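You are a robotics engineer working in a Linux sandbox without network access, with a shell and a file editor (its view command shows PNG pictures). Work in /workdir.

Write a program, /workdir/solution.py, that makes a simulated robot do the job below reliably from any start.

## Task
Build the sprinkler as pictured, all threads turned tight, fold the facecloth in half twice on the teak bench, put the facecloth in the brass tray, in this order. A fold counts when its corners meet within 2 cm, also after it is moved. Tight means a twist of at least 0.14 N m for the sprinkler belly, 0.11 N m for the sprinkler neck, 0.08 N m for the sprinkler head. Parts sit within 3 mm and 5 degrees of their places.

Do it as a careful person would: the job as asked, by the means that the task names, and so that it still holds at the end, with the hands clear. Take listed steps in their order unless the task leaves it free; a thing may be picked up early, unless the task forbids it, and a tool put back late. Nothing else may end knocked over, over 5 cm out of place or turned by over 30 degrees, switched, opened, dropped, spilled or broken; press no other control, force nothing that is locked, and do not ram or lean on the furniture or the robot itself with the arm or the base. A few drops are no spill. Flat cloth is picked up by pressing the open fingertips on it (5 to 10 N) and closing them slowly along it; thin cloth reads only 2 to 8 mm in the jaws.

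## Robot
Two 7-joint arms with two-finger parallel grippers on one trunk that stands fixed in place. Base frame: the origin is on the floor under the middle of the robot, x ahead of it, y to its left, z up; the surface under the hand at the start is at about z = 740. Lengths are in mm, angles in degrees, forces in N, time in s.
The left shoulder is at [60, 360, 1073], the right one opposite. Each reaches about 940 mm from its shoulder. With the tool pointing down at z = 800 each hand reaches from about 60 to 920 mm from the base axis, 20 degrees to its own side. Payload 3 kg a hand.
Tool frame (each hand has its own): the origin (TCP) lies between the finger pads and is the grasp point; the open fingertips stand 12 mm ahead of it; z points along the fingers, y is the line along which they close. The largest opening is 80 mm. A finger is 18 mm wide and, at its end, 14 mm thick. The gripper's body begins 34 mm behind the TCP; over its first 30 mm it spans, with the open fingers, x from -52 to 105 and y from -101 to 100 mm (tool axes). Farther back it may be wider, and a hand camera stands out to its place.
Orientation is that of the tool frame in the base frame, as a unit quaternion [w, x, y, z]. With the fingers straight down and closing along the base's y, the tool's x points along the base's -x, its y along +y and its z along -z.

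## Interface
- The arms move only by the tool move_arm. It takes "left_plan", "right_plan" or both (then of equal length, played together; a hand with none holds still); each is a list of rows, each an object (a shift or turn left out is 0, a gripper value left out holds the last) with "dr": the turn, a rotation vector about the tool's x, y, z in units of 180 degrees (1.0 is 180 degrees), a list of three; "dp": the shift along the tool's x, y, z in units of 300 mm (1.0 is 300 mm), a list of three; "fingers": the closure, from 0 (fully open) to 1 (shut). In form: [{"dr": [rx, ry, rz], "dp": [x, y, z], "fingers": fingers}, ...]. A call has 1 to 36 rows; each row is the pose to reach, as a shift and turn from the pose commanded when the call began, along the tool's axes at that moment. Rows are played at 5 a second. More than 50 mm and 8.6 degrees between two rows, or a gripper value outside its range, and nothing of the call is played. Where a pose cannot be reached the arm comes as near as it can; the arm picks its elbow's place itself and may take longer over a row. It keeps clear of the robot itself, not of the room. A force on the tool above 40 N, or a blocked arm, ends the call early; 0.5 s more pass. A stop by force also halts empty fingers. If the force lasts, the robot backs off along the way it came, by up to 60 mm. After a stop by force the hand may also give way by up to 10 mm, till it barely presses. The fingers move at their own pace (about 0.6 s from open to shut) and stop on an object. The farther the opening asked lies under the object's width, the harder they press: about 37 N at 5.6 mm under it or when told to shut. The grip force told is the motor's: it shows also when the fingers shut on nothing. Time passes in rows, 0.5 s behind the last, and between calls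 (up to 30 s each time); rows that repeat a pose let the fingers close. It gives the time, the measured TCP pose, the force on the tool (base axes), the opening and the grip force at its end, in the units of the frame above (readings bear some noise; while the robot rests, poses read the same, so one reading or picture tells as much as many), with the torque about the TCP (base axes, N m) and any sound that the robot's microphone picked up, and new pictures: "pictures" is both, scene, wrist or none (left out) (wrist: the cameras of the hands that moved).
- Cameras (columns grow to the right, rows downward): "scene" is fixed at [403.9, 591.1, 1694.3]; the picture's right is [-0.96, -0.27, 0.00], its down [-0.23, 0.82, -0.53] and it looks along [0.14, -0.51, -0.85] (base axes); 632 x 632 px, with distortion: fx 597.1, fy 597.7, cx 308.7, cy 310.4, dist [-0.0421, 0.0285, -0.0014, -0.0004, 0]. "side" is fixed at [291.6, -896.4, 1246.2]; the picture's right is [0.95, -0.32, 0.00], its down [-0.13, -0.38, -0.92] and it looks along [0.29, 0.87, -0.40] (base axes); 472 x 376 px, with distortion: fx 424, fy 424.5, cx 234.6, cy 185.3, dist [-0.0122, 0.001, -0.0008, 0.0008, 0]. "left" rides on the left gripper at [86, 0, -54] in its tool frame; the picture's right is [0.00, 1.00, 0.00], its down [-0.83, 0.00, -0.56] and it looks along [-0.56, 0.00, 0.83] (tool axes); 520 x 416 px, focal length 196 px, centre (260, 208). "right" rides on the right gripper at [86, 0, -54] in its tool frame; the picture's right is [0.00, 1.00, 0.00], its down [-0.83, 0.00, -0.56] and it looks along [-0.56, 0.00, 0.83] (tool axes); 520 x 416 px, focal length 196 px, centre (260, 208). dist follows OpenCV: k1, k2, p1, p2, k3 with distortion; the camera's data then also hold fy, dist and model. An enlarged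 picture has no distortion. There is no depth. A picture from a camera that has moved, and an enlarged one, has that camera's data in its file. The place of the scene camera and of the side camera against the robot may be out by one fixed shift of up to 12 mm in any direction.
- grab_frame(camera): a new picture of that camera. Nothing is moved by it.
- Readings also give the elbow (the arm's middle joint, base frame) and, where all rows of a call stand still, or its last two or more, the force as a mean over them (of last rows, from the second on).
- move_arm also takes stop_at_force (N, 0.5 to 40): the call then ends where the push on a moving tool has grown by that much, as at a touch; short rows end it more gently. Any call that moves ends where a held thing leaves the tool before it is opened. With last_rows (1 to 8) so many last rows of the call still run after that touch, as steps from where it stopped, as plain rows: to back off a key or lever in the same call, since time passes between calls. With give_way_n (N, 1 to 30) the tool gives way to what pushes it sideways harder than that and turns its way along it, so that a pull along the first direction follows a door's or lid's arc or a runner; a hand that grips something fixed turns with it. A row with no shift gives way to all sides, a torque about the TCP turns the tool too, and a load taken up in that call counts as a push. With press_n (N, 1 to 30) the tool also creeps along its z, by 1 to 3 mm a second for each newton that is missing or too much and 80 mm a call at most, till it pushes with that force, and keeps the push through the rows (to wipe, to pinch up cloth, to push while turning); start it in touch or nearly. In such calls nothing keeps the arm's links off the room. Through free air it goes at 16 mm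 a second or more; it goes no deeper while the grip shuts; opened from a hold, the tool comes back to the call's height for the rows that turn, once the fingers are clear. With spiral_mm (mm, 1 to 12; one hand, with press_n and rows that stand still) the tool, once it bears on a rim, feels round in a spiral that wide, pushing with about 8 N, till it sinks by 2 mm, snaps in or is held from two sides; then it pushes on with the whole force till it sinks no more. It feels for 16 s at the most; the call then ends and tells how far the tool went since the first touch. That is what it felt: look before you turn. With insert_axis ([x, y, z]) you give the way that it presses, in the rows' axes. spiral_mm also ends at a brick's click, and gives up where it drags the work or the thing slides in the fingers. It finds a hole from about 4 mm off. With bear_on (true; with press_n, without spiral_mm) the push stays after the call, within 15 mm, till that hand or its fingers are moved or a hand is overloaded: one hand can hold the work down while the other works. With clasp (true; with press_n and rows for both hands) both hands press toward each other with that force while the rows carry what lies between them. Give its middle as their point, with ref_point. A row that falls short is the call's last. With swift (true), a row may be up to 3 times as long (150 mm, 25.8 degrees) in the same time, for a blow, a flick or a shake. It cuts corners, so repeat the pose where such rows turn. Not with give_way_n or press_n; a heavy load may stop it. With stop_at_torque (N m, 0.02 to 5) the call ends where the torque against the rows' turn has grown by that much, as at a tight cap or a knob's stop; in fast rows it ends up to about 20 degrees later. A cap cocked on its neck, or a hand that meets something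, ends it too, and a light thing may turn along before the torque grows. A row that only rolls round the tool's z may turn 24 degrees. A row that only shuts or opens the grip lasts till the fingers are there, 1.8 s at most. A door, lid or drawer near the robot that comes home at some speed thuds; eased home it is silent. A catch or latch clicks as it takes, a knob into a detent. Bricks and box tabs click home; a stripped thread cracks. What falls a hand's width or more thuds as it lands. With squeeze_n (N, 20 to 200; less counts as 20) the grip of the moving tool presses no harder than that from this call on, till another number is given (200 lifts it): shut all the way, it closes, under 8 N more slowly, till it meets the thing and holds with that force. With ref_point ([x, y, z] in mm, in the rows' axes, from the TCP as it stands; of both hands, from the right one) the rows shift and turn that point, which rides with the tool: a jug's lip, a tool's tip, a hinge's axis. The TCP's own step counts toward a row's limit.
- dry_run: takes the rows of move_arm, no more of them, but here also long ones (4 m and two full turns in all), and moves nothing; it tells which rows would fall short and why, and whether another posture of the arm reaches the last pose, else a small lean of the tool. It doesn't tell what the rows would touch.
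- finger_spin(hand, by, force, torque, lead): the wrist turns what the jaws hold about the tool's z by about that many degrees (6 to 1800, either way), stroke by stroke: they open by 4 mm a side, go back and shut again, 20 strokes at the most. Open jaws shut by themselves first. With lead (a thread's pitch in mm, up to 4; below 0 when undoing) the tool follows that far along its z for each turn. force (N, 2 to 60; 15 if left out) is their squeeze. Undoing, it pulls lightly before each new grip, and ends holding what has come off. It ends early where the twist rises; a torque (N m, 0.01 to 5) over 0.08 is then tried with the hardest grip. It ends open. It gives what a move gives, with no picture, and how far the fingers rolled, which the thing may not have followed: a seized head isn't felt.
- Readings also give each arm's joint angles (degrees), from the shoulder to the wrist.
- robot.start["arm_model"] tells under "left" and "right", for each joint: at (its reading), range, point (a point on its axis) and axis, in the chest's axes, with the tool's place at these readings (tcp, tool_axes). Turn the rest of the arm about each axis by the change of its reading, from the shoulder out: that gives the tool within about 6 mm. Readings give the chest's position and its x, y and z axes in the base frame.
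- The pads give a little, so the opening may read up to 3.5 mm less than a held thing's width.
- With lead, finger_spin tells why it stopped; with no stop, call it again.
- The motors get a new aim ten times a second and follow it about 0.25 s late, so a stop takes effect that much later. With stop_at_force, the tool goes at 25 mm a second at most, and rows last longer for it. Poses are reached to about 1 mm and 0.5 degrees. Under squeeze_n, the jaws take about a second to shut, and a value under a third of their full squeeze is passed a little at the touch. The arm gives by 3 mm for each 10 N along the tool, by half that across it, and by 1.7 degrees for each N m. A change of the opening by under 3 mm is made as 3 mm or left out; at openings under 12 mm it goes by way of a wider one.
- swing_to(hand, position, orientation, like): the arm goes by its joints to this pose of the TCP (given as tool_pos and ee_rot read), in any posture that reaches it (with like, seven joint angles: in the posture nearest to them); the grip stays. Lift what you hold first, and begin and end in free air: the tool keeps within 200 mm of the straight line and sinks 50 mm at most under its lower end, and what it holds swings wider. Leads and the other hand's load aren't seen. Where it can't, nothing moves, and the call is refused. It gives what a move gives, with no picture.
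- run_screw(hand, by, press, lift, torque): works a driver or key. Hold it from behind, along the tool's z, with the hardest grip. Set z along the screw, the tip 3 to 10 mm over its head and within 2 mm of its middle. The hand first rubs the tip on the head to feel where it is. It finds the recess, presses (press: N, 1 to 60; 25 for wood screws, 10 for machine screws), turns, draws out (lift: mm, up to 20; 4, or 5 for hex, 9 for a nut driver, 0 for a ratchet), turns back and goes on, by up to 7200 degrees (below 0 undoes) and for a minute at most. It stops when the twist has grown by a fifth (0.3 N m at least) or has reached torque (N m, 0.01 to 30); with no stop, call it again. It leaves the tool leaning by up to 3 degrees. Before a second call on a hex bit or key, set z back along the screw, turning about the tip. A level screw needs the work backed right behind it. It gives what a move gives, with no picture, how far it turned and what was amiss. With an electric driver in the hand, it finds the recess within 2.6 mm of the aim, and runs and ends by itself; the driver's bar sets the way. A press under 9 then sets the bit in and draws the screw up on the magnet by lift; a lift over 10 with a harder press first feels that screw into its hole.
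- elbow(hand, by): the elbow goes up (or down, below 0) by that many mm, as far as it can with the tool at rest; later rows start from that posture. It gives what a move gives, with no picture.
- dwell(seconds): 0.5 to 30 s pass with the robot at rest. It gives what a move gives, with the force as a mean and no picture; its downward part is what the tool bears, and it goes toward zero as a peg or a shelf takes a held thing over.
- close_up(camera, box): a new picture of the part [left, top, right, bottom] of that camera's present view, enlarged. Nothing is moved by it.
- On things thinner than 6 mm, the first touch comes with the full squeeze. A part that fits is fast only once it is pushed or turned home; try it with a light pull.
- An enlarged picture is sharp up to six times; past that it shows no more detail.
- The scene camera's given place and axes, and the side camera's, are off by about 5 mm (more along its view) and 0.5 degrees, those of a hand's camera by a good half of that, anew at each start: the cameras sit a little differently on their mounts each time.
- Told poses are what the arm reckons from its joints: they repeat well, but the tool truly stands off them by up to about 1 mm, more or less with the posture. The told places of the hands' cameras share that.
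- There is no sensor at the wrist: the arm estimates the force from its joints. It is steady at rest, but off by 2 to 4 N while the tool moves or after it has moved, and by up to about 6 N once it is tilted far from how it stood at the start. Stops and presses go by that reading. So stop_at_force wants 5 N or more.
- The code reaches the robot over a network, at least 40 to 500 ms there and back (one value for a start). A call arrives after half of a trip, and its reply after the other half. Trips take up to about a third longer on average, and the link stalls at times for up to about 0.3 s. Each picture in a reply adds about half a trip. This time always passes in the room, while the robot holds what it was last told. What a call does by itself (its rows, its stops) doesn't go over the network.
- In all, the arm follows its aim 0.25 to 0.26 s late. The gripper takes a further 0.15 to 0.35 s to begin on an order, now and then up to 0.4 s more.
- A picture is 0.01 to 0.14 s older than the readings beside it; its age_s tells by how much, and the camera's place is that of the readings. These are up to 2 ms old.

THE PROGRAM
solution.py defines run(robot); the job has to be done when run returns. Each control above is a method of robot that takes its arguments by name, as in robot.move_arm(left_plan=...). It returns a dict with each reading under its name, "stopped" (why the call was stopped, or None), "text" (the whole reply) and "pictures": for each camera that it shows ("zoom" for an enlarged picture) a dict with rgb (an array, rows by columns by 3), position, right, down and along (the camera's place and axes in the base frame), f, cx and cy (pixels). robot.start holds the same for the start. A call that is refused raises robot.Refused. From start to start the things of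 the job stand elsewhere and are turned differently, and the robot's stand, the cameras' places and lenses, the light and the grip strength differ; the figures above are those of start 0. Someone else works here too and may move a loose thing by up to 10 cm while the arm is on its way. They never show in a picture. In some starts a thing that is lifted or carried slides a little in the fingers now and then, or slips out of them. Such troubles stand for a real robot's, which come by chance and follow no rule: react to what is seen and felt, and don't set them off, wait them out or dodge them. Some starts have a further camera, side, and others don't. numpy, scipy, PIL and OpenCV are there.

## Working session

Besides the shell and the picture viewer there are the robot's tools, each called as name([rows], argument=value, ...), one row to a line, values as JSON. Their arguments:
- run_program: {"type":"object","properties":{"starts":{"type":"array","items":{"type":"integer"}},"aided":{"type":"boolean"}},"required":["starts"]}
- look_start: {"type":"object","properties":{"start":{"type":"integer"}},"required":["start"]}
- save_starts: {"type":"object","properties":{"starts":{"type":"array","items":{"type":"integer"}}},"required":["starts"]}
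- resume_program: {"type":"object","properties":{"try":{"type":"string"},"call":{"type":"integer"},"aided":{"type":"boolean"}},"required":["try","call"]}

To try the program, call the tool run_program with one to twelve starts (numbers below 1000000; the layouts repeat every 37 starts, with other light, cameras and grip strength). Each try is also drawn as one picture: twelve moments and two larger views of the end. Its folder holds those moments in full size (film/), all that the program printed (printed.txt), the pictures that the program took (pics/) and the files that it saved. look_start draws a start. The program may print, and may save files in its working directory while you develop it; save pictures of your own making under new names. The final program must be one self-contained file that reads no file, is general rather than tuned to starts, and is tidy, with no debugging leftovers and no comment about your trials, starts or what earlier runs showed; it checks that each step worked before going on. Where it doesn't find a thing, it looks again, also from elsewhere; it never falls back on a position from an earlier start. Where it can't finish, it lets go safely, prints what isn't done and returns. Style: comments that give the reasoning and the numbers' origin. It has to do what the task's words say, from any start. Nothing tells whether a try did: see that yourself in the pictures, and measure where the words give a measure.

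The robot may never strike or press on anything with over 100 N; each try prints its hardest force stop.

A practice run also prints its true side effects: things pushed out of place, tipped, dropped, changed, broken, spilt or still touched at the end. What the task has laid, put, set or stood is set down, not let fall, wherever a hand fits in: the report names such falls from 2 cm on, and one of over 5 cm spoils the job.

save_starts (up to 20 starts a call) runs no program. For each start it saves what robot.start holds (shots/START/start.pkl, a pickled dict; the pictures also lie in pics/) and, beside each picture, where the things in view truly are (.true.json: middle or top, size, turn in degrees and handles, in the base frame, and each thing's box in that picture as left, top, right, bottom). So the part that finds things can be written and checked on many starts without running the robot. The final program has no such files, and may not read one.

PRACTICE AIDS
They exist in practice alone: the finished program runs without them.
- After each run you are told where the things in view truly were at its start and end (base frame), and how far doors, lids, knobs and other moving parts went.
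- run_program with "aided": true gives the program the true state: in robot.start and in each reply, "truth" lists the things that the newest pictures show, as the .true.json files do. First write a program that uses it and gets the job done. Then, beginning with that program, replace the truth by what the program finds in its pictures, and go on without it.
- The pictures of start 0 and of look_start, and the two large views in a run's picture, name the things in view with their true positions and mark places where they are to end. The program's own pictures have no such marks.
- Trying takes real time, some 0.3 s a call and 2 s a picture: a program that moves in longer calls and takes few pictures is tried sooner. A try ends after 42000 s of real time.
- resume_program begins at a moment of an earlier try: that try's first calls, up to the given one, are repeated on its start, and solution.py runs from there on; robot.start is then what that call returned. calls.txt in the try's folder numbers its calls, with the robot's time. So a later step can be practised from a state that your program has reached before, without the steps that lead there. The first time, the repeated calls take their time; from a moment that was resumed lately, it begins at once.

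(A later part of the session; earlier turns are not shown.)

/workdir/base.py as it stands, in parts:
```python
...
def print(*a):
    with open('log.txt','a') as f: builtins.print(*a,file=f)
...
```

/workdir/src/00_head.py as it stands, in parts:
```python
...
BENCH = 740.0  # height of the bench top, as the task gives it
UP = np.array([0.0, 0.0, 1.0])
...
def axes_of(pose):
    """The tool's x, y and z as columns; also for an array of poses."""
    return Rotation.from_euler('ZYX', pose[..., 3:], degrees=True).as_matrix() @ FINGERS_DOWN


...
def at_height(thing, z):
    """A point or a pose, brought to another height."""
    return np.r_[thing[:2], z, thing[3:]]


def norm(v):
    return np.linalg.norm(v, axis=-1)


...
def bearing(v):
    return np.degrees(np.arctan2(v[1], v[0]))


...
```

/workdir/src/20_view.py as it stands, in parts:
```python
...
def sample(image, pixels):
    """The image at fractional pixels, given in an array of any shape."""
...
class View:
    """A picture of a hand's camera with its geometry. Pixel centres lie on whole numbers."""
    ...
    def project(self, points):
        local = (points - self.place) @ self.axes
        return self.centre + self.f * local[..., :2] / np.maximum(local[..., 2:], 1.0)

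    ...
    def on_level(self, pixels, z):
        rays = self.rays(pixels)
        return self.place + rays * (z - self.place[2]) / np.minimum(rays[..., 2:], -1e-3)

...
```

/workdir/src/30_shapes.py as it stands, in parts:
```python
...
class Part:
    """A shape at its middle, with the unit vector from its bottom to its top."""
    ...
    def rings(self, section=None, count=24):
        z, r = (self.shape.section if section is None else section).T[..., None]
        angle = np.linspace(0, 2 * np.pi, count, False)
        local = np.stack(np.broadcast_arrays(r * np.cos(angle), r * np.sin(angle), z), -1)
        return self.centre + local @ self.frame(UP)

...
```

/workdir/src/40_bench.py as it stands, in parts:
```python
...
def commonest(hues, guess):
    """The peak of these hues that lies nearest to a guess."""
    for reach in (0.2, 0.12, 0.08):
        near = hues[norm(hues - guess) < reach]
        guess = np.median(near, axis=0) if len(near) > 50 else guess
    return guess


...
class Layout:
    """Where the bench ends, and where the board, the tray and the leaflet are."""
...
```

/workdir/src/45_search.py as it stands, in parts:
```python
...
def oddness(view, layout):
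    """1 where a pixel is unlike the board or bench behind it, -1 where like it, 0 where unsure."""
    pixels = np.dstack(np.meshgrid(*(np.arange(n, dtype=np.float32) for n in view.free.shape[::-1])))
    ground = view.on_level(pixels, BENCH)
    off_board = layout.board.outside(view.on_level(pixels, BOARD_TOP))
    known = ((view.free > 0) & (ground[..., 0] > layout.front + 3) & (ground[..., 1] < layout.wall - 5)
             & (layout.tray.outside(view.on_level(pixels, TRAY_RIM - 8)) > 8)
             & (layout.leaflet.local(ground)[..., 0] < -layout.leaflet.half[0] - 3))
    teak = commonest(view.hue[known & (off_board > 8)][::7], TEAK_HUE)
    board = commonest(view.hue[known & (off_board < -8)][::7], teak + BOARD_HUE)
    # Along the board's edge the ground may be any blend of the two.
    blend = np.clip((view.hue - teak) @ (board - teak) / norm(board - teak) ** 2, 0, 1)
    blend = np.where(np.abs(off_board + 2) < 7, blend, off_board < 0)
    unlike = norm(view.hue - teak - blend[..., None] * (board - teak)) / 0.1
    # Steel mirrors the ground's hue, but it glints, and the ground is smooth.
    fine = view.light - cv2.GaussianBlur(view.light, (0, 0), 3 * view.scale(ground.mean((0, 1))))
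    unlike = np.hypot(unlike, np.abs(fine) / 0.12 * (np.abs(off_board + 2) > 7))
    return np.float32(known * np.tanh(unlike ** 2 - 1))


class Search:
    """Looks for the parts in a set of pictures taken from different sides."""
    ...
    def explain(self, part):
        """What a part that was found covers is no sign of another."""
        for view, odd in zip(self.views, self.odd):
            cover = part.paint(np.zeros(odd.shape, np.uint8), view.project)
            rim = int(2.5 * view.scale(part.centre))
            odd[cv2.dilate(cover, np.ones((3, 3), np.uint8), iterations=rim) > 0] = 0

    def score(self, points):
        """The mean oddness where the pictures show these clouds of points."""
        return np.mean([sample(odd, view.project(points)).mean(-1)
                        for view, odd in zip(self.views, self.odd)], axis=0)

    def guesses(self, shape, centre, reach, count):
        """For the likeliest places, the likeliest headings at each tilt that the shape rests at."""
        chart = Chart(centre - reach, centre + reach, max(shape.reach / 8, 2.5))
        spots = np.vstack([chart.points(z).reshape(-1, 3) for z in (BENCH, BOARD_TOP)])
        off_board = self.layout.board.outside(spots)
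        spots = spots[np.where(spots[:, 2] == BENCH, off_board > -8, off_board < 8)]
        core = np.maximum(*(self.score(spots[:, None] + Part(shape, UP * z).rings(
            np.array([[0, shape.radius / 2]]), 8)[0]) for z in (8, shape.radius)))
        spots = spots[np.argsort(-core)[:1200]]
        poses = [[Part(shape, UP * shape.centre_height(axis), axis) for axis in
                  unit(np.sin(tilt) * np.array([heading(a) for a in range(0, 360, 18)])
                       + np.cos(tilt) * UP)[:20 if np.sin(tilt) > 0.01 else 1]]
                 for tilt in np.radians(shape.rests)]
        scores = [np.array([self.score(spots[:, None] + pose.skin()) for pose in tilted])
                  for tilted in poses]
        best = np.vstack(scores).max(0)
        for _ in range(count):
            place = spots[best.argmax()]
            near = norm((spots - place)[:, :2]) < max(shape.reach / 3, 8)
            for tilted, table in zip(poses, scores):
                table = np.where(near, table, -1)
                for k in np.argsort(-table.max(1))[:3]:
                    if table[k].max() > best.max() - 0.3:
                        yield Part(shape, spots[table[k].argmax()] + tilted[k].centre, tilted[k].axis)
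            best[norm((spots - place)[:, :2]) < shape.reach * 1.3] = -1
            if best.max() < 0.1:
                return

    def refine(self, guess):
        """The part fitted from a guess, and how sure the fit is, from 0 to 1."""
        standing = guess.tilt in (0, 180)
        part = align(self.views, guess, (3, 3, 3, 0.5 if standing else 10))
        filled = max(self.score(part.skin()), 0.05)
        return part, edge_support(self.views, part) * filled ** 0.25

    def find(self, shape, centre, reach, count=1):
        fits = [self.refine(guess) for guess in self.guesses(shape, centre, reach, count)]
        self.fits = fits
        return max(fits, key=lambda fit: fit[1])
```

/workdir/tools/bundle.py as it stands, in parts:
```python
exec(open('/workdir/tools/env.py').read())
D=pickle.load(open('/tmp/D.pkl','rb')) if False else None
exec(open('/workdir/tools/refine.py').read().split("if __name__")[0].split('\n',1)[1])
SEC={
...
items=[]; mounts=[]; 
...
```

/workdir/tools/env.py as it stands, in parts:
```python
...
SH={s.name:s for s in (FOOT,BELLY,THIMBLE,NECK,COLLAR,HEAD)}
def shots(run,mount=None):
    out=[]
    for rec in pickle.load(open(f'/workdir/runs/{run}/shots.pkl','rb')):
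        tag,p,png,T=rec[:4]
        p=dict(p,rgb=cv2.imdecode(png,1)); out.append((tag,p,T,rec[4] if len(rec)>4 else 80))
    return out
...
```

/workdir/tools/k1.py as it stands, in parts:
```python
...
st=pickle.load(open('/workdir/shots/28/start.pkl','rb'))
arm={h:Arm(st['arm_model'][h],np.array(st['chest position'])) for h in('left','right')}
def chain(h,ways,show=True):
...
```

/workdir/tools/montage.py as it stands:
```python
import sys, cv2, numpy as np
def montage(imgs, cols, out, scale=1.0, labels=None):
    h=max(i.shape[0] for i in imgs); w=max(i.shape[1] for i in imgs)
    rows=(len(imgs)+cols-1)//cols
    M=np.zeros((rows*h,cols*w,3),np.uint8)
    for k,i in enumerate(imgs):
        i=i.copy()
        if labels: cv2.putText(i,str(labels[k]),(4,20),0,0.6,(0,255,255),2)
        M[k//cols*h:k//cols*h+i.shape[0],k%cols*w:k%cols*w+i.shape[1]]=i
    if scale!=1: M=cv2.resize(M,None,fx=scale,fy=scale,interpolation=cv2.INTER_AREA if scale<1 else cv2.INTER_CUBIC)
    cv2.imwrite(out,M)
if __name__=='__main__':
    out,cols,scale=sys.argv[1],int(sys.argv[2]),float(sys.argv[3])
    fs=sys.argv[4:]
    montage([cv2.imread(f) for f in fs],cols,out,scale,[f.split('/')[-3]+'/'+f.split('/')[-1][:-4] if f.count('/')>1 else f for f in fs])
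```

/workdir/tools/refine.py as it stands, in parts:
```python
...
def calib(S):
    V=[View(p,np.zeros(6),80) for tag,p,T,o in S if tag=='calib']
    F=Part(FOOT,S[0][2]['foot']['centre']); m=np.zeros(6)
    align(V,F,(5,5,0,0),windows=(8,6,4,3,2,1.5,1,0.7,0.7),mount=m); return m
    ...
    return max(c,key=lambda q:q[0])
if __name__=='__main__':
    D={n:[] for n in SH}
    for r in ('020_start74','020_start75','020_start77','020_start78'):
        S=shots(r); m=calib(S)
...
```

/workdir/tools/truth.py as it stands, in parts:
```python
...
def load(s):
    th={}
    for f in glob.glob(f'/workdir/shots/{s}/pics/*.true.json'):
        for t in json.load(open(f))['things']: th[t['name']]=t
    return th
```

View /workdir/v/a.png

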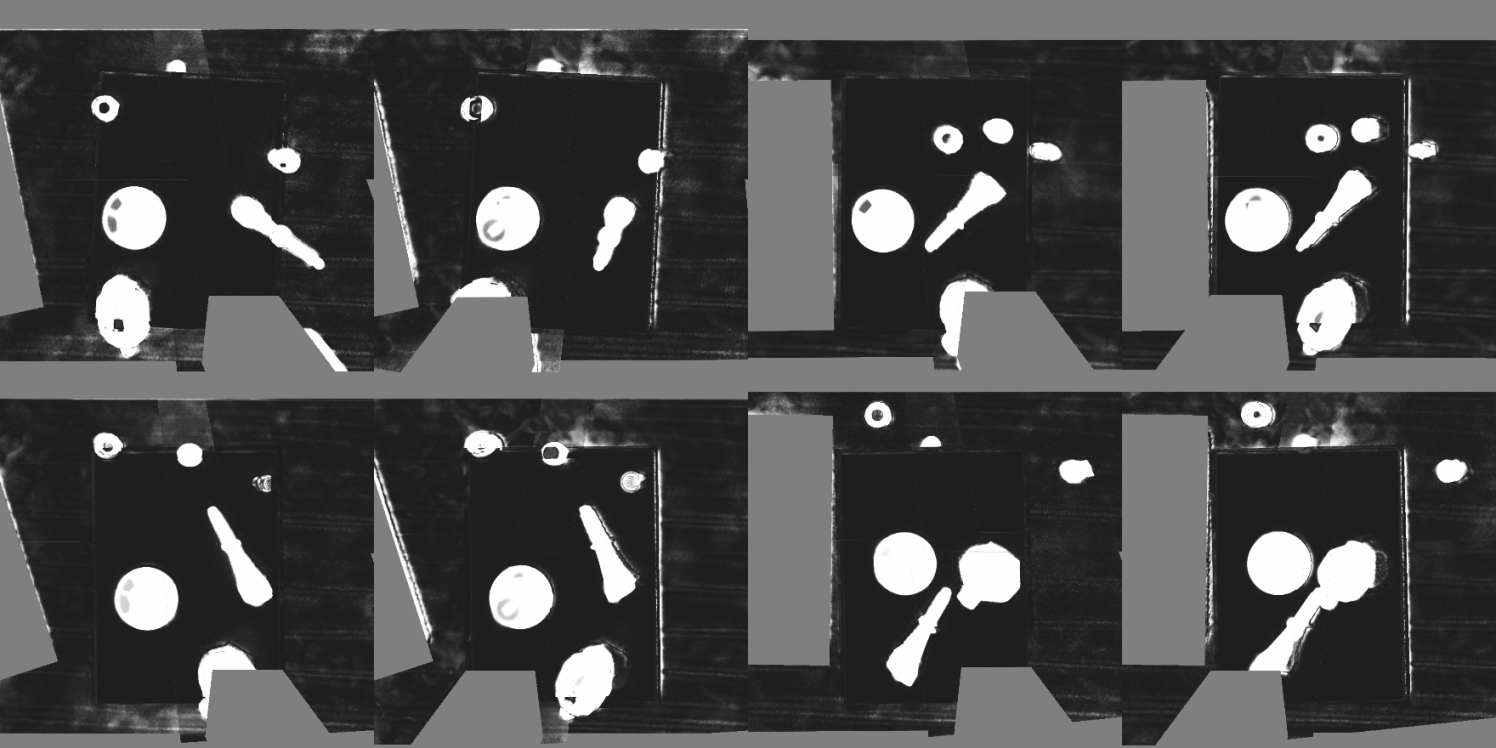

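```bash
cd /workdir; python3 - <<'E'
s=open('src/45_search.py').read()
a=s.index("    # Steel mirrors"); b=s.index("    return np.float32(known")
s=s[:a]+'''    # Steel mirrors the ground's hue, but it glints, and the ground is smooth.
    scale = view.scale(view.on_level(np.array(view.free.shape[::-1]) / 2, BENCH))
    fine = np.abs(view.light - cv2.GaussianBlur(view.light, (0, 0), 3 * scale))
    coarse = cv2.resize(view.light, None, fx=0.25 / scale, fy=0.25 / scale, interpolation=cv2.INTER_AREA)
    glint = view.light - cv2.resize(ndimage.median_filter(coarse, 13), view.light.shape[::-1])
    unlike = np.hypot(unlike, np.maximum(fine / 0.12 * (np.abs(off_board + 2) > 7), glint / 0.35))
'''+s[b:]
s=s.replace("    teak = commonest(view.hue[known & (off_board > 8)][::7], TEAK_HUE)\n    board = commonest(view.hue[known & (off_board < -8)][::7], teak + BOARD_HUE)","    teak = commonest(view.hue[known & (off_board > 8)][::7], TEAK_HUE)\n    board = commonest(view.hue[known & (off_board < -8)][::7], teak + BOARD_HUE)")
open('src/45_search.py','w').write(s)
E
cat > /tmp/a.py <<'E'
exec(open('/workdir/tools/refine.py').read().split("if __name__")[0])
np.set_printoptions(precision=1,suppress=True,linewidth=200)
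for r in ('020_start74','020_start75','020_start77','020_start78'):
    S=shots(r); m=calib(S); T=S[-1][2]
    L=Layout([View(p,m,80) for tag,p,_,o in S if tag in('first','wide0','wide1')])
    V=[View(p,m,80) for tag,p,_,o in S if tag[:4]=='tile']
    t0=time.time(); Q=Search(V,L); print(r,round(time.time()-t0,1))
    Q.score=lambda pts,Q=Q: np.sum([(sample(o,v.project(pts))).mean(-1) for v,o in zip(Q.views,Q.odd)],axis=0)/2
    for n in('foot','belly','neck','head','collar','thimble'):
        t0=time.time(); p,s=Q.find(SH[n],L.board.centre-[20,0,0],np.array([230,230,0]),3); Q.explain(p)
        others=[f[1] for f in Q.fits if norm(f[0].centre-p.centre)>8]; o2=[f[1] for f in Q.fits if norm(f[0].centre-p.centre)<=8 and f[0].axis@p.axis<0.9]
        print('  ',n,p.centre-T[n]['centre'],round(p.tilt),T[n]['tilt'],'sure %.2f other %.2f turned %.2f'%(s,max(others+[0]),max(o2+[0])),len(Q.fits),round(time.time()-t0,1))
E
python3 /tmp/a.py
```

```text
020_start74 0.6
   foot [0.1 1.  1.1] 0 0 sure 0.70 other 0.15 turned 0.00 3 0.2
   belly [0.3 1.8 0.8] 99 99 sure 0.50 other 0.32 turned 0.32 30 2.5
   neck [-0.9  0.3  1.1] 0 0 sure 0.55 other 0.00 turned 0.00 1 0.4
   head [-0.6  0.5  0.8] 0 0 sure 0.59 other 0.54 turned 0.46 33 2.8
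   collar [0.5 1.5 0.2] 0 0 sure 0.63 other 0.28 turned 0.61 25 2.1
   thimble [-0.  -0.6  1.2] 0 0 sure 0.66 other 0.16 turned 0.56 21 2.1
020_start75 0.6
   foot [-0.4 -0.3  0.2] 0 0 sure 0.69 other 0.10 turned 0.00 3 0.2
   belly [-0.5 -0.9 -0.2] 99 99 sure 0.57 other 0.42 turned 0.39 29 2.5
   neck [ 0.2 -1.1  1.7] 94 96 sure 0.65 other 0.19 turned 0.23 10 0.9
   head [-0.4 -0.7  0.1] 0 0 sure 0.68 other 0.66 turned 0.57 33 2.8
   collar [ 0.3 -0.9 -0.2] 0 0 sure 0.82 other 0.48 turned 0.79 27 2.3
   thimble [ 0.3 -0.4 -0.3] 74 76 sure 0.44 other 0.33 turned 0.36 24 2.2
020_start77 0.6
   foot [-0.7 -0.6 -0.1] 0 0 sure 0.69 other 0.15 turned 0.00 3 0.2
   belly [-0.8 -1.1  0. ] 98 99 sure 0.51 other 0.35 turned 0.35 26 2.4
   neck [12.2  7.5  2.1] 97 96 sure 0.27 other 0.26 turned 0.00 8 0.7
   head [-0.8  0.5 -0. ] 0 0 sure 0.74 other 0.46 turned 0.60 33 2.7
   collar [-1.7 -0.1  0.6] 28 27 sure 0.58 other 0.37 turned 0.51 31 2.6
   thimble [ 0.5 -0.4  0.7] 0 0 sure 0.38 other 0.26 turned 0.35 24 2.3
020_start78 0.6
   foot [-27.9  -0.5  -0.9] 0 0 sure 0.18 other 0.12 turned 0.00 3 0.2
   belly [-0.3 -0.5 -0.4] 98 99 sure 0.65 other 0.41 turned 0.42 28 2.6
   neck [-0.2 -0.8  0.5] 96 96 sure 0.67 other 0.14 turned 0.21 7 0.7
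   head [-0.8 -0.8 -2.2] 129 134 sure 0.57 other 0.23 turned 0.48 33 2.9
   collar [196.8  31.8  16.9] 44 0 sure 0.34 other 0.33 turned 0.25 23 2.1
   thimble [-0.5 -0.8  1. ] 0 0 sure 0.66 other 0.22 turned 0.62 19 1.9
```

```bash
cd /workdir; python3 - <<'E'
s=open('src/45_search.py').read()
s=s.replace('''        core = np.maximum(*(self.score(spots[:, None] + Part(shape, UP * z).rings(
            np.array([[0, shape.radius / 2]]), 8)[0]) for z in (8, shape.radius)))
        spots = spots[np.argsort(-core)[:1200]]
''','''        # Only places whose middle could be inside the part are worth the full trial.
        waist = np.array([[0, 0.7 * shape.lining[:, 1].min()]])
        core = np.maximum(*(self.score(spots[:, None] + Part(shape, UP * z).rings(waist, 8)[0])
                            for z in (shape.height / 2, shape.radius)))
        spots = spots[core >= min(core.max() - 0.2, max(core.max() - 0.7, 0.1))]
''')
open('src/45_search.py','w').write(s)
E
sed -i 's/print(r,round(time.time()-t0,1))/print(r)/' /tmp/a.py
cat >> /tmp/a.py <<'E'
        if n!='foot':
            V2=[View(q,m,80) for tag,q,_,o in S if tag==n][:2]; t0=time.time()
            Q2=Search(V2,L); p,s=Q2.find(SH[n],p.centre,np.array([15,15,0]))
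            o2=[f[1] for f in Q2.fits if f[0].axis@p.axis<0.9]
            print('        close',p.centre-T[n]['centre'],round(p.tilt),'sure %.2f turned %.2f'%(s,max(o2+[0])),len(Q2.fits),round(time.time()-t0,1))
E
python3 /tmp/a.py
```

```text
020_start74
   foot [-71.8 171.7  -7.7] 0 0 sure 0.15 other 0.07 turned 0.00 2 0.2
   belly [-114.1   20.3    3.9] 126 99 sure 0.28 other 0.21 turned 0.27 30 1.8
        close [-129.1    5.3   10. ] 0 sure 0.00 turned 0.00 10 0.3
   neck [-164.8  -80.7  -52.6] 92 0 sure 0.11 other 0.11 turned 0.09 4 0.2
        close [-179.8  -95.7  -10. ] 0 sure 0.00 turned 0.00 4 0.2
   head [ 146.8 -190.3    2.7] 131 0 sure 0.28 other 0.27 turned 0.26 33 2.9
        close [ 131.8 -205.3    0. ] 0 sure 0.00 turned 0.00 11 0.3
   collar [0.5 1.5 0.2] 0 0 sure 0.63 other 0.34 turned 0.61 33 2.8
        close [-0.6  1.1  0.5] 0 sure 0.61 turned 0.50 11 0.4
   thimble [156.2  80.5  11.1] 0 0 sure 0.20 other 0.15 turned 0.20 24 2.3
        close [141.2  65.5  10. ] 0 sure 0.00 turned 0.00 8 0.3
020_start75
   foot [-100.4   74.9   -3.4] 0 0 sure 0.13 other 0.10 turned 0.00 3 0.2
   belly [-4.1 -3.2  2.2] 101 99 sure 0.34 other 0.18 turned 0.25 9 0.6
        close [-0.3 -0.5 -0.9] 99 sure 0.51 turned 0.28 10 0.4
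   neck [ 0.2 -1.1  1.7] 94 96 sure 0.65 other 0.00 turned 0.24 3 0.2
        close [-0.4 -0.8  0.6] 96 sure 0.60 turned 0.17 3 0.2
   head [ 109.4 -139.     0.6] 70 0 sure 0.26 other 0.23 turned 0.25 33 2.6
        close [  94.4 -154.     0. ] 0 sure 0.00 turned 0.00 11 0.4
   collar [ 67.7 -67.4  11.1] 89 0 sure 0.35 other 0.32 turned 0.27 33 2.7
        close [ 59.7 -75.5  12.2] 88 sure 0.12 turned 0.04 11 0.4
   thimble [-30.  -64.8  15.8] 0 76 sure 0.47 other 0.44 turned 0.43 24 1.9
        close [-28.6 -60.3  12.2] 111 sure 0.15 turned 0.15 8 0.3
020_start77
   foot [-169.3   44.8  -13. ] 0 0 sure 0.18 other 0.11 turned 0.00 3 0.2
   belly [-100.7  -77.9    1.5] 123 99 sure 0.35 other 0.21 turned 0.32 30 1.8
        close [-115.7  -92.9   10. ] 0 sure 0.00 turned 0.00 10 0.3
   neck [-1.7  0.4  2.2] 92 96 sure 0.40 other 0.09 turned 0.25 7 0.4
        close [8.4 5.8 1.6] 92 sure 0.26 turned 0.18 3 0.2
   head [281.7  22.2   0.3] 85 0 sure 0.35 other 0.34 turned 0.29 33 2.2
        close [289.2   7.2 -10. ] 0 sure 0.00 turned 0.00 11 0.4
   collar [-1.7 -0.1  0.6] 28 27 sure 0.58 other 0.33 turned 0.51 33 2.4
        close [-0.7 -0.4  0.4] 31 sure 0.58 turned 0.52 11 0.4
   thimble [217.2 -68.3   2.8] 0 0 sure 0.28 other 0.27 turned 0.27 16 1.3
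        close [202.2 -83.3   0. ] 0 sure 0.00 turned 0.00 8 0.3
020_start78
   foot [-27.9  -0.5  -0.9] 0 0 sure 0.18 other 0.00 turned 0.00 1 0.1
   belly [-0.3 -0.5 -0.4] 98 99 sure 0.65 other 0.41 turned 0.42 28 1.7
        close [-0.4 -0.1 -0.2] 98 sure 0.61 turned 0.33 10 0.4
   neck [-0.2 -0.8  0.5] 96 96 sure 0.67 other 0.22 turned 0.21 6 0.3
        close [ 0.1 -0.5  0. ] 96 sure 0.59 turned 0.22 3 0.2
   head [ -31.5 -168.3   -4.1] 180 134 sure 0.32 other 0.24 turned 0.24 33 2.0
        close [ -46.5 -183.3   -2. ] 0 sure 0.00 turned 0.00 11 0.3
   collar [ 67.3 230.9   6.9] 37 0 sure 0.41 other 0.34 turned 0.39 31 2.3
        close [ 52.3 215.9   0. ] 0 sure 0.00 turned 0.00 11 0.3
   thimble [154.3 -43.1   6.5] 79 0 sure 0.24 other 0.24 turned 0.20 24 1.8
        close [139.3 -58.1  10. ] 0 sure 0.00 turned 0.00 8 0.3
```

```bash
cd /workdir; cat > /tmp/a.py <<'E'
import pickle,numpy as np,glob
np.set_printoptions(precision=2,suppress=True,linewidth=200)
s=pickle.load(open('/workdir/shots/0/start.pkl','rb'))
m=s['arm_model']['left']
for k,v in m.items():
    if isinstance(v,list) and isinstance(v[0],dict):
        for j in v: print(j)
    else: print(k,v)
exec(open('/workdir/tools/env.py').read())
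import re,collections
C=collections.Counter(); bad=[]
for f in glob.glob('/workdir/runs/021*/dry.pkl'):
    for q,t in pickle.load(open(f,'rb')):
        ok='short' not in t
        rule=True
        for z in (q[2],max(q[2],880)):
            w=at_height(q,z)[:3]-207*axes_of(q)[:,2]-[60,360,1073]
            rule&=bool(290<norm(w)<730 and -200<q[3]-bearing(w)<110)
        C[rule,ok]+=1
        if rule and not ok: bad.append((q,norm(w),q[3]-bearing(w),t[:150]))
print(C)
for b in bad[:14]: print(b[0].round(),round(b[1]),round(b[2]),b[3].replace('\n',' '))
E
python3 /tmp/a.py
```

```text
at [8.34, -5.96, 6.63, 135.16, 0.88, 50.76, 14.37]
range [[-164.0, 164.0], [-99.0, 99.0], [-164.0, 164.0], [6.0, 174.0], [-164.0, 164.0], [-33.0, 179.0], [-209.0, 119.0]]
point [[60.0, 360.0, 0.0], [60.0, 360.0, 0.0], [27.5, 364.8, 314.3], [106.8, 343.5, 322.8], [445.2, 255.5, 143.8], [445.2, 255.5, 143.8], [530.4, 233.7, 36.8]]
axis [[0.0, 0.0, -1.0], [0.145, 0.9894, 0.0], [0.1027, -0.0151, -0.9946], [0.2576, 0.9662, 0.012], [-0.7504, 0.1922, 0.6325], [0.2482, 0.9687, 0.0], [-0.0001, 0.0, 1.0]]
slides [False, False, False, False, False, False, False]
tcp [530.4, 233.7, -63.2]
tool_axes [[-1.0, 0.0, -0.0001], [0.0, 1.0, 0.0], [0.0001, 0.0, -1.0]]
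Counter({(True, True): 609, (False, True): 217, (False, False): 109, (True, False): 55})
[ 313.  108.  820. -230.    6.    0.] 334 -185 left hand would fall short: row 5, 6, 7 (row 5: joint 7 at its end (1 is at the shoulder); short by 5.0 mm and 35.0 degrees; another posture of the ar
[ 636.  137.  820. -206.  -29.    0.] 717 -184 left hand would fall short: row 5, 6 (row 5: joint 2, 7 at its end (1 is at the shoulder); short by 4.0 mm and 21.0 degrees; another posture of the ar
[ 279.   69.  900. -186.    0.    0.] 365 -133 left hand would fall short: row 5, 6 (row 5: the arm would meet the robot's body; short by 10.0 mm and 55.0 degrees; another posture of the arm reache
[ 285.  213. 1000. -226.    0.    0.] 300 -192 left hand would fall short: row 5, 6 (row 5: joint 2, 7 at its end (1 is at the shoulder); short by 3.0 mm and 25.0 degrees; another posture of the ar
[ 306.  135. 1000. -242.  -21.    0.] 422 -196 left hand would fall short: row 5, 6 (row 5: joint 2, 7 at its end (1 is at the shoulder); short by 3.0 mm and 13.0 degrees; another posture of the ar
[ 593.  180.  900. -215.  -26.    0.] 651 -194 left hand would fall short: row 5, 6 (row 5: joint 2, 7 at its end (1 is at the shoulder); short by 0.0 mm and 3.0 degrees; another posture of the arm
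[ 293.   80.  900. -234.    0.    0.] 366 -183 left hand would fall short: row 5, 6, 7 (row 5: joint 2, 7 at its end (1 is at the shoulder); short by 7.0 mm and 34.0 degrees; another posture of the
[ 624.  381.  820. -201.  -33.    0.] 669 -200 left hand would fall short: row 6 (row 6: joint 2, 7 at its end (1 is at the shoulder); short by 21.0 mm and 1.0 degrees; another posture of the arm r
[ 294.  405.  765. -183.  -38.    0.] 366 -189 left hand would fall short: row 5 (row 5: joint 2, 4 at its end (1 is at the shoulder); short by 37.0 mm and 225.0 degrees; another posture of the arm
[ 278.   93. 1000. -193.    0.    0.] 370 -143 left hand would fall short: row 5, 6 (row 5: the arm would meet the robot's body; short by 8.0 mm and 45.0 degrees; another posture of the arm reaches
[ 576.   85. 1000. -201.    0.    0.] 600 -173 left hand would fall short: row 5, 6 (row 5: joint 7 at its end (1 is at the shoulder); short by 4.0 mm and 23.0 degrees; another posture of the arm r
[ 397.   67. 1000. -216.    0.    0.] 467 -175 left hand would fall short: row 5, 6 (row 5: joint 2, 7 at its end (1 is at the shoulder); short by 3.0 mm and 14.0 degrees; another posture of the ar
[ 648.  132.  765. -183.   19.    0.] 568 -160 left hand would fall short: row 5, 6 (row 5: joint 7 at its end (1 is at the shoulder); short by 5.0 mm and 31.0 degrees; another posture of the arm r
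[ 257.  113.  820. -239.    0.    0.] 316 -188 left hand would fall short: row 5, 6 (row 5: joint 2, 7 at its end (1 is at the shoulder); short by 6.0 mm and 30.0 degrees; another posture of the ar
```

View /workdir/v/fing.png

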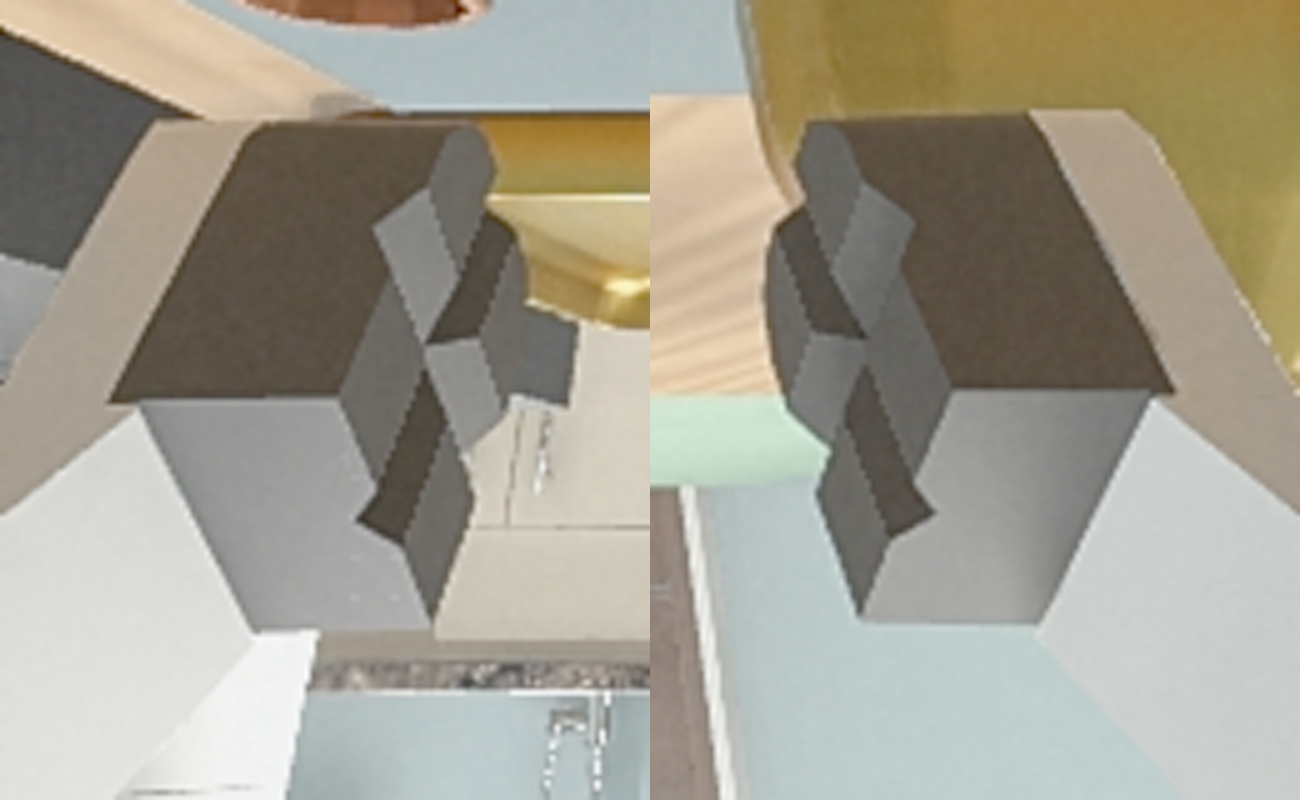

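```bash
cd /workdir
python3 - <<'E'
import pickle,numpy as np
for k in (0,5,9,20):
    s=pickle.load(open(f'/workdir/shots/{k}/start.pkl','rb'))
    print([ (a,b) for a,b in s.items() if 'chest' in a or 'joint' in a or 'tool_pos' in a], s['arm_model']['left']['point'][0])
print(list(s))
E
grep -h "Nm\|T=" runs/018_start27/log.txt | tail -22 | cut -c1-200
```

```text
[('left_tool_pos', [530.4, 233.9, 1009.7]), ('left_joint angles', [8.3, -6.0, 6.6, 135.2, 0.9, 50.8, 14.4]), ('right_tool_pos', [627.7, -268.7, 999.4]), ('right_joint angles', [5.9, 9.0, 3.4, 118.1, -0.7, 52.9, 9.5]), ('chest position', [-0.2, 0.0, 1072.9]), ('chest axes', [[1.0, 0.0004, 0.0], [-0.0004, 1.0, 0.0], [0.0, 0.0, 1.0]])] [60.0, 360.0, 0.0]
[('left_tool_pos', [607.2, 283.3, 1038.8]), ('left_joint angles', [5.7, 2.7, 2.3, 120.2, -0.1, 57.2, 8.1]), ('right_tool_pos', [628.3, -228.2, 1026.7]), ('right_joint angles', [8.6, 8.6, 4.6, 114.4, -0.8, 57.2, 13.6]), ('chest position', [0.2, 0.2, 1072.9]), ('chest axes', [[1.0, 0.0, 0.0], [0.0, 1.0, 0.0], [0.0, 0.0, 1.0]])] [60.0, 360.0, 0.0]
[('left_tool_pos', [625.0, 116.6, 1009.6]), ('left_joint angles', [18.6, 14.8, 5.1, 108.3, -1.6, 56.9, 24.3]), ('right_tool_pos', [545.6, -305.4, 1060.7]), ('right_joint angles', [2.3, -9.3, 4.0, 130.8, 0.7, 58.6, 5.9]), ('chest position', [-0.2, -0.1, 1072.9]), ('chest axes', [[1.0, 0.0, 0.0], [0.0, 1.0, 0.0], [0.0, 0.0, 1.0]])] [60.0, 360.0, 0.0]
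[('left_tool_pos', [575.4, 303.4, 1086.0]), ('left_joint angles', [4.4, -5.5, 1.8, 122.8, 0.2, 62.7, 6.2]), ('right_tool_pos', [590.1, -185.5, 1098.6]), ('right_joint angles', [14.0, 0.6, 4.2, 113.7, -0.1, 65.7, 18.2]), ('chest position', [0.2, -0.0, 1072.9]), ('chest axes', [[1.0, 0.0004, 0.0], [-0.0004, 1.0, 0.0], [0.0, 0.0, 1.0]])] [60.0, 360.0, 0.0]
['stopped', 'text', 'time_s', 'left_tool_pos', 'left_ee_rot', 'left_contact_force', 'left_ft_torque', 'left_grip_width', 'left_finger_force', 'left_joint angles', 'left_elbow', 'right_tool_pos', 'right_ee_rot', 'right_contact_force', 'right_ft_torque', 'right_grip_width', 'right_finger_force', 'right_joint angles', 'right_elbow', 'chest position', 'chest axes', 'pictures', 'arm_model']
```

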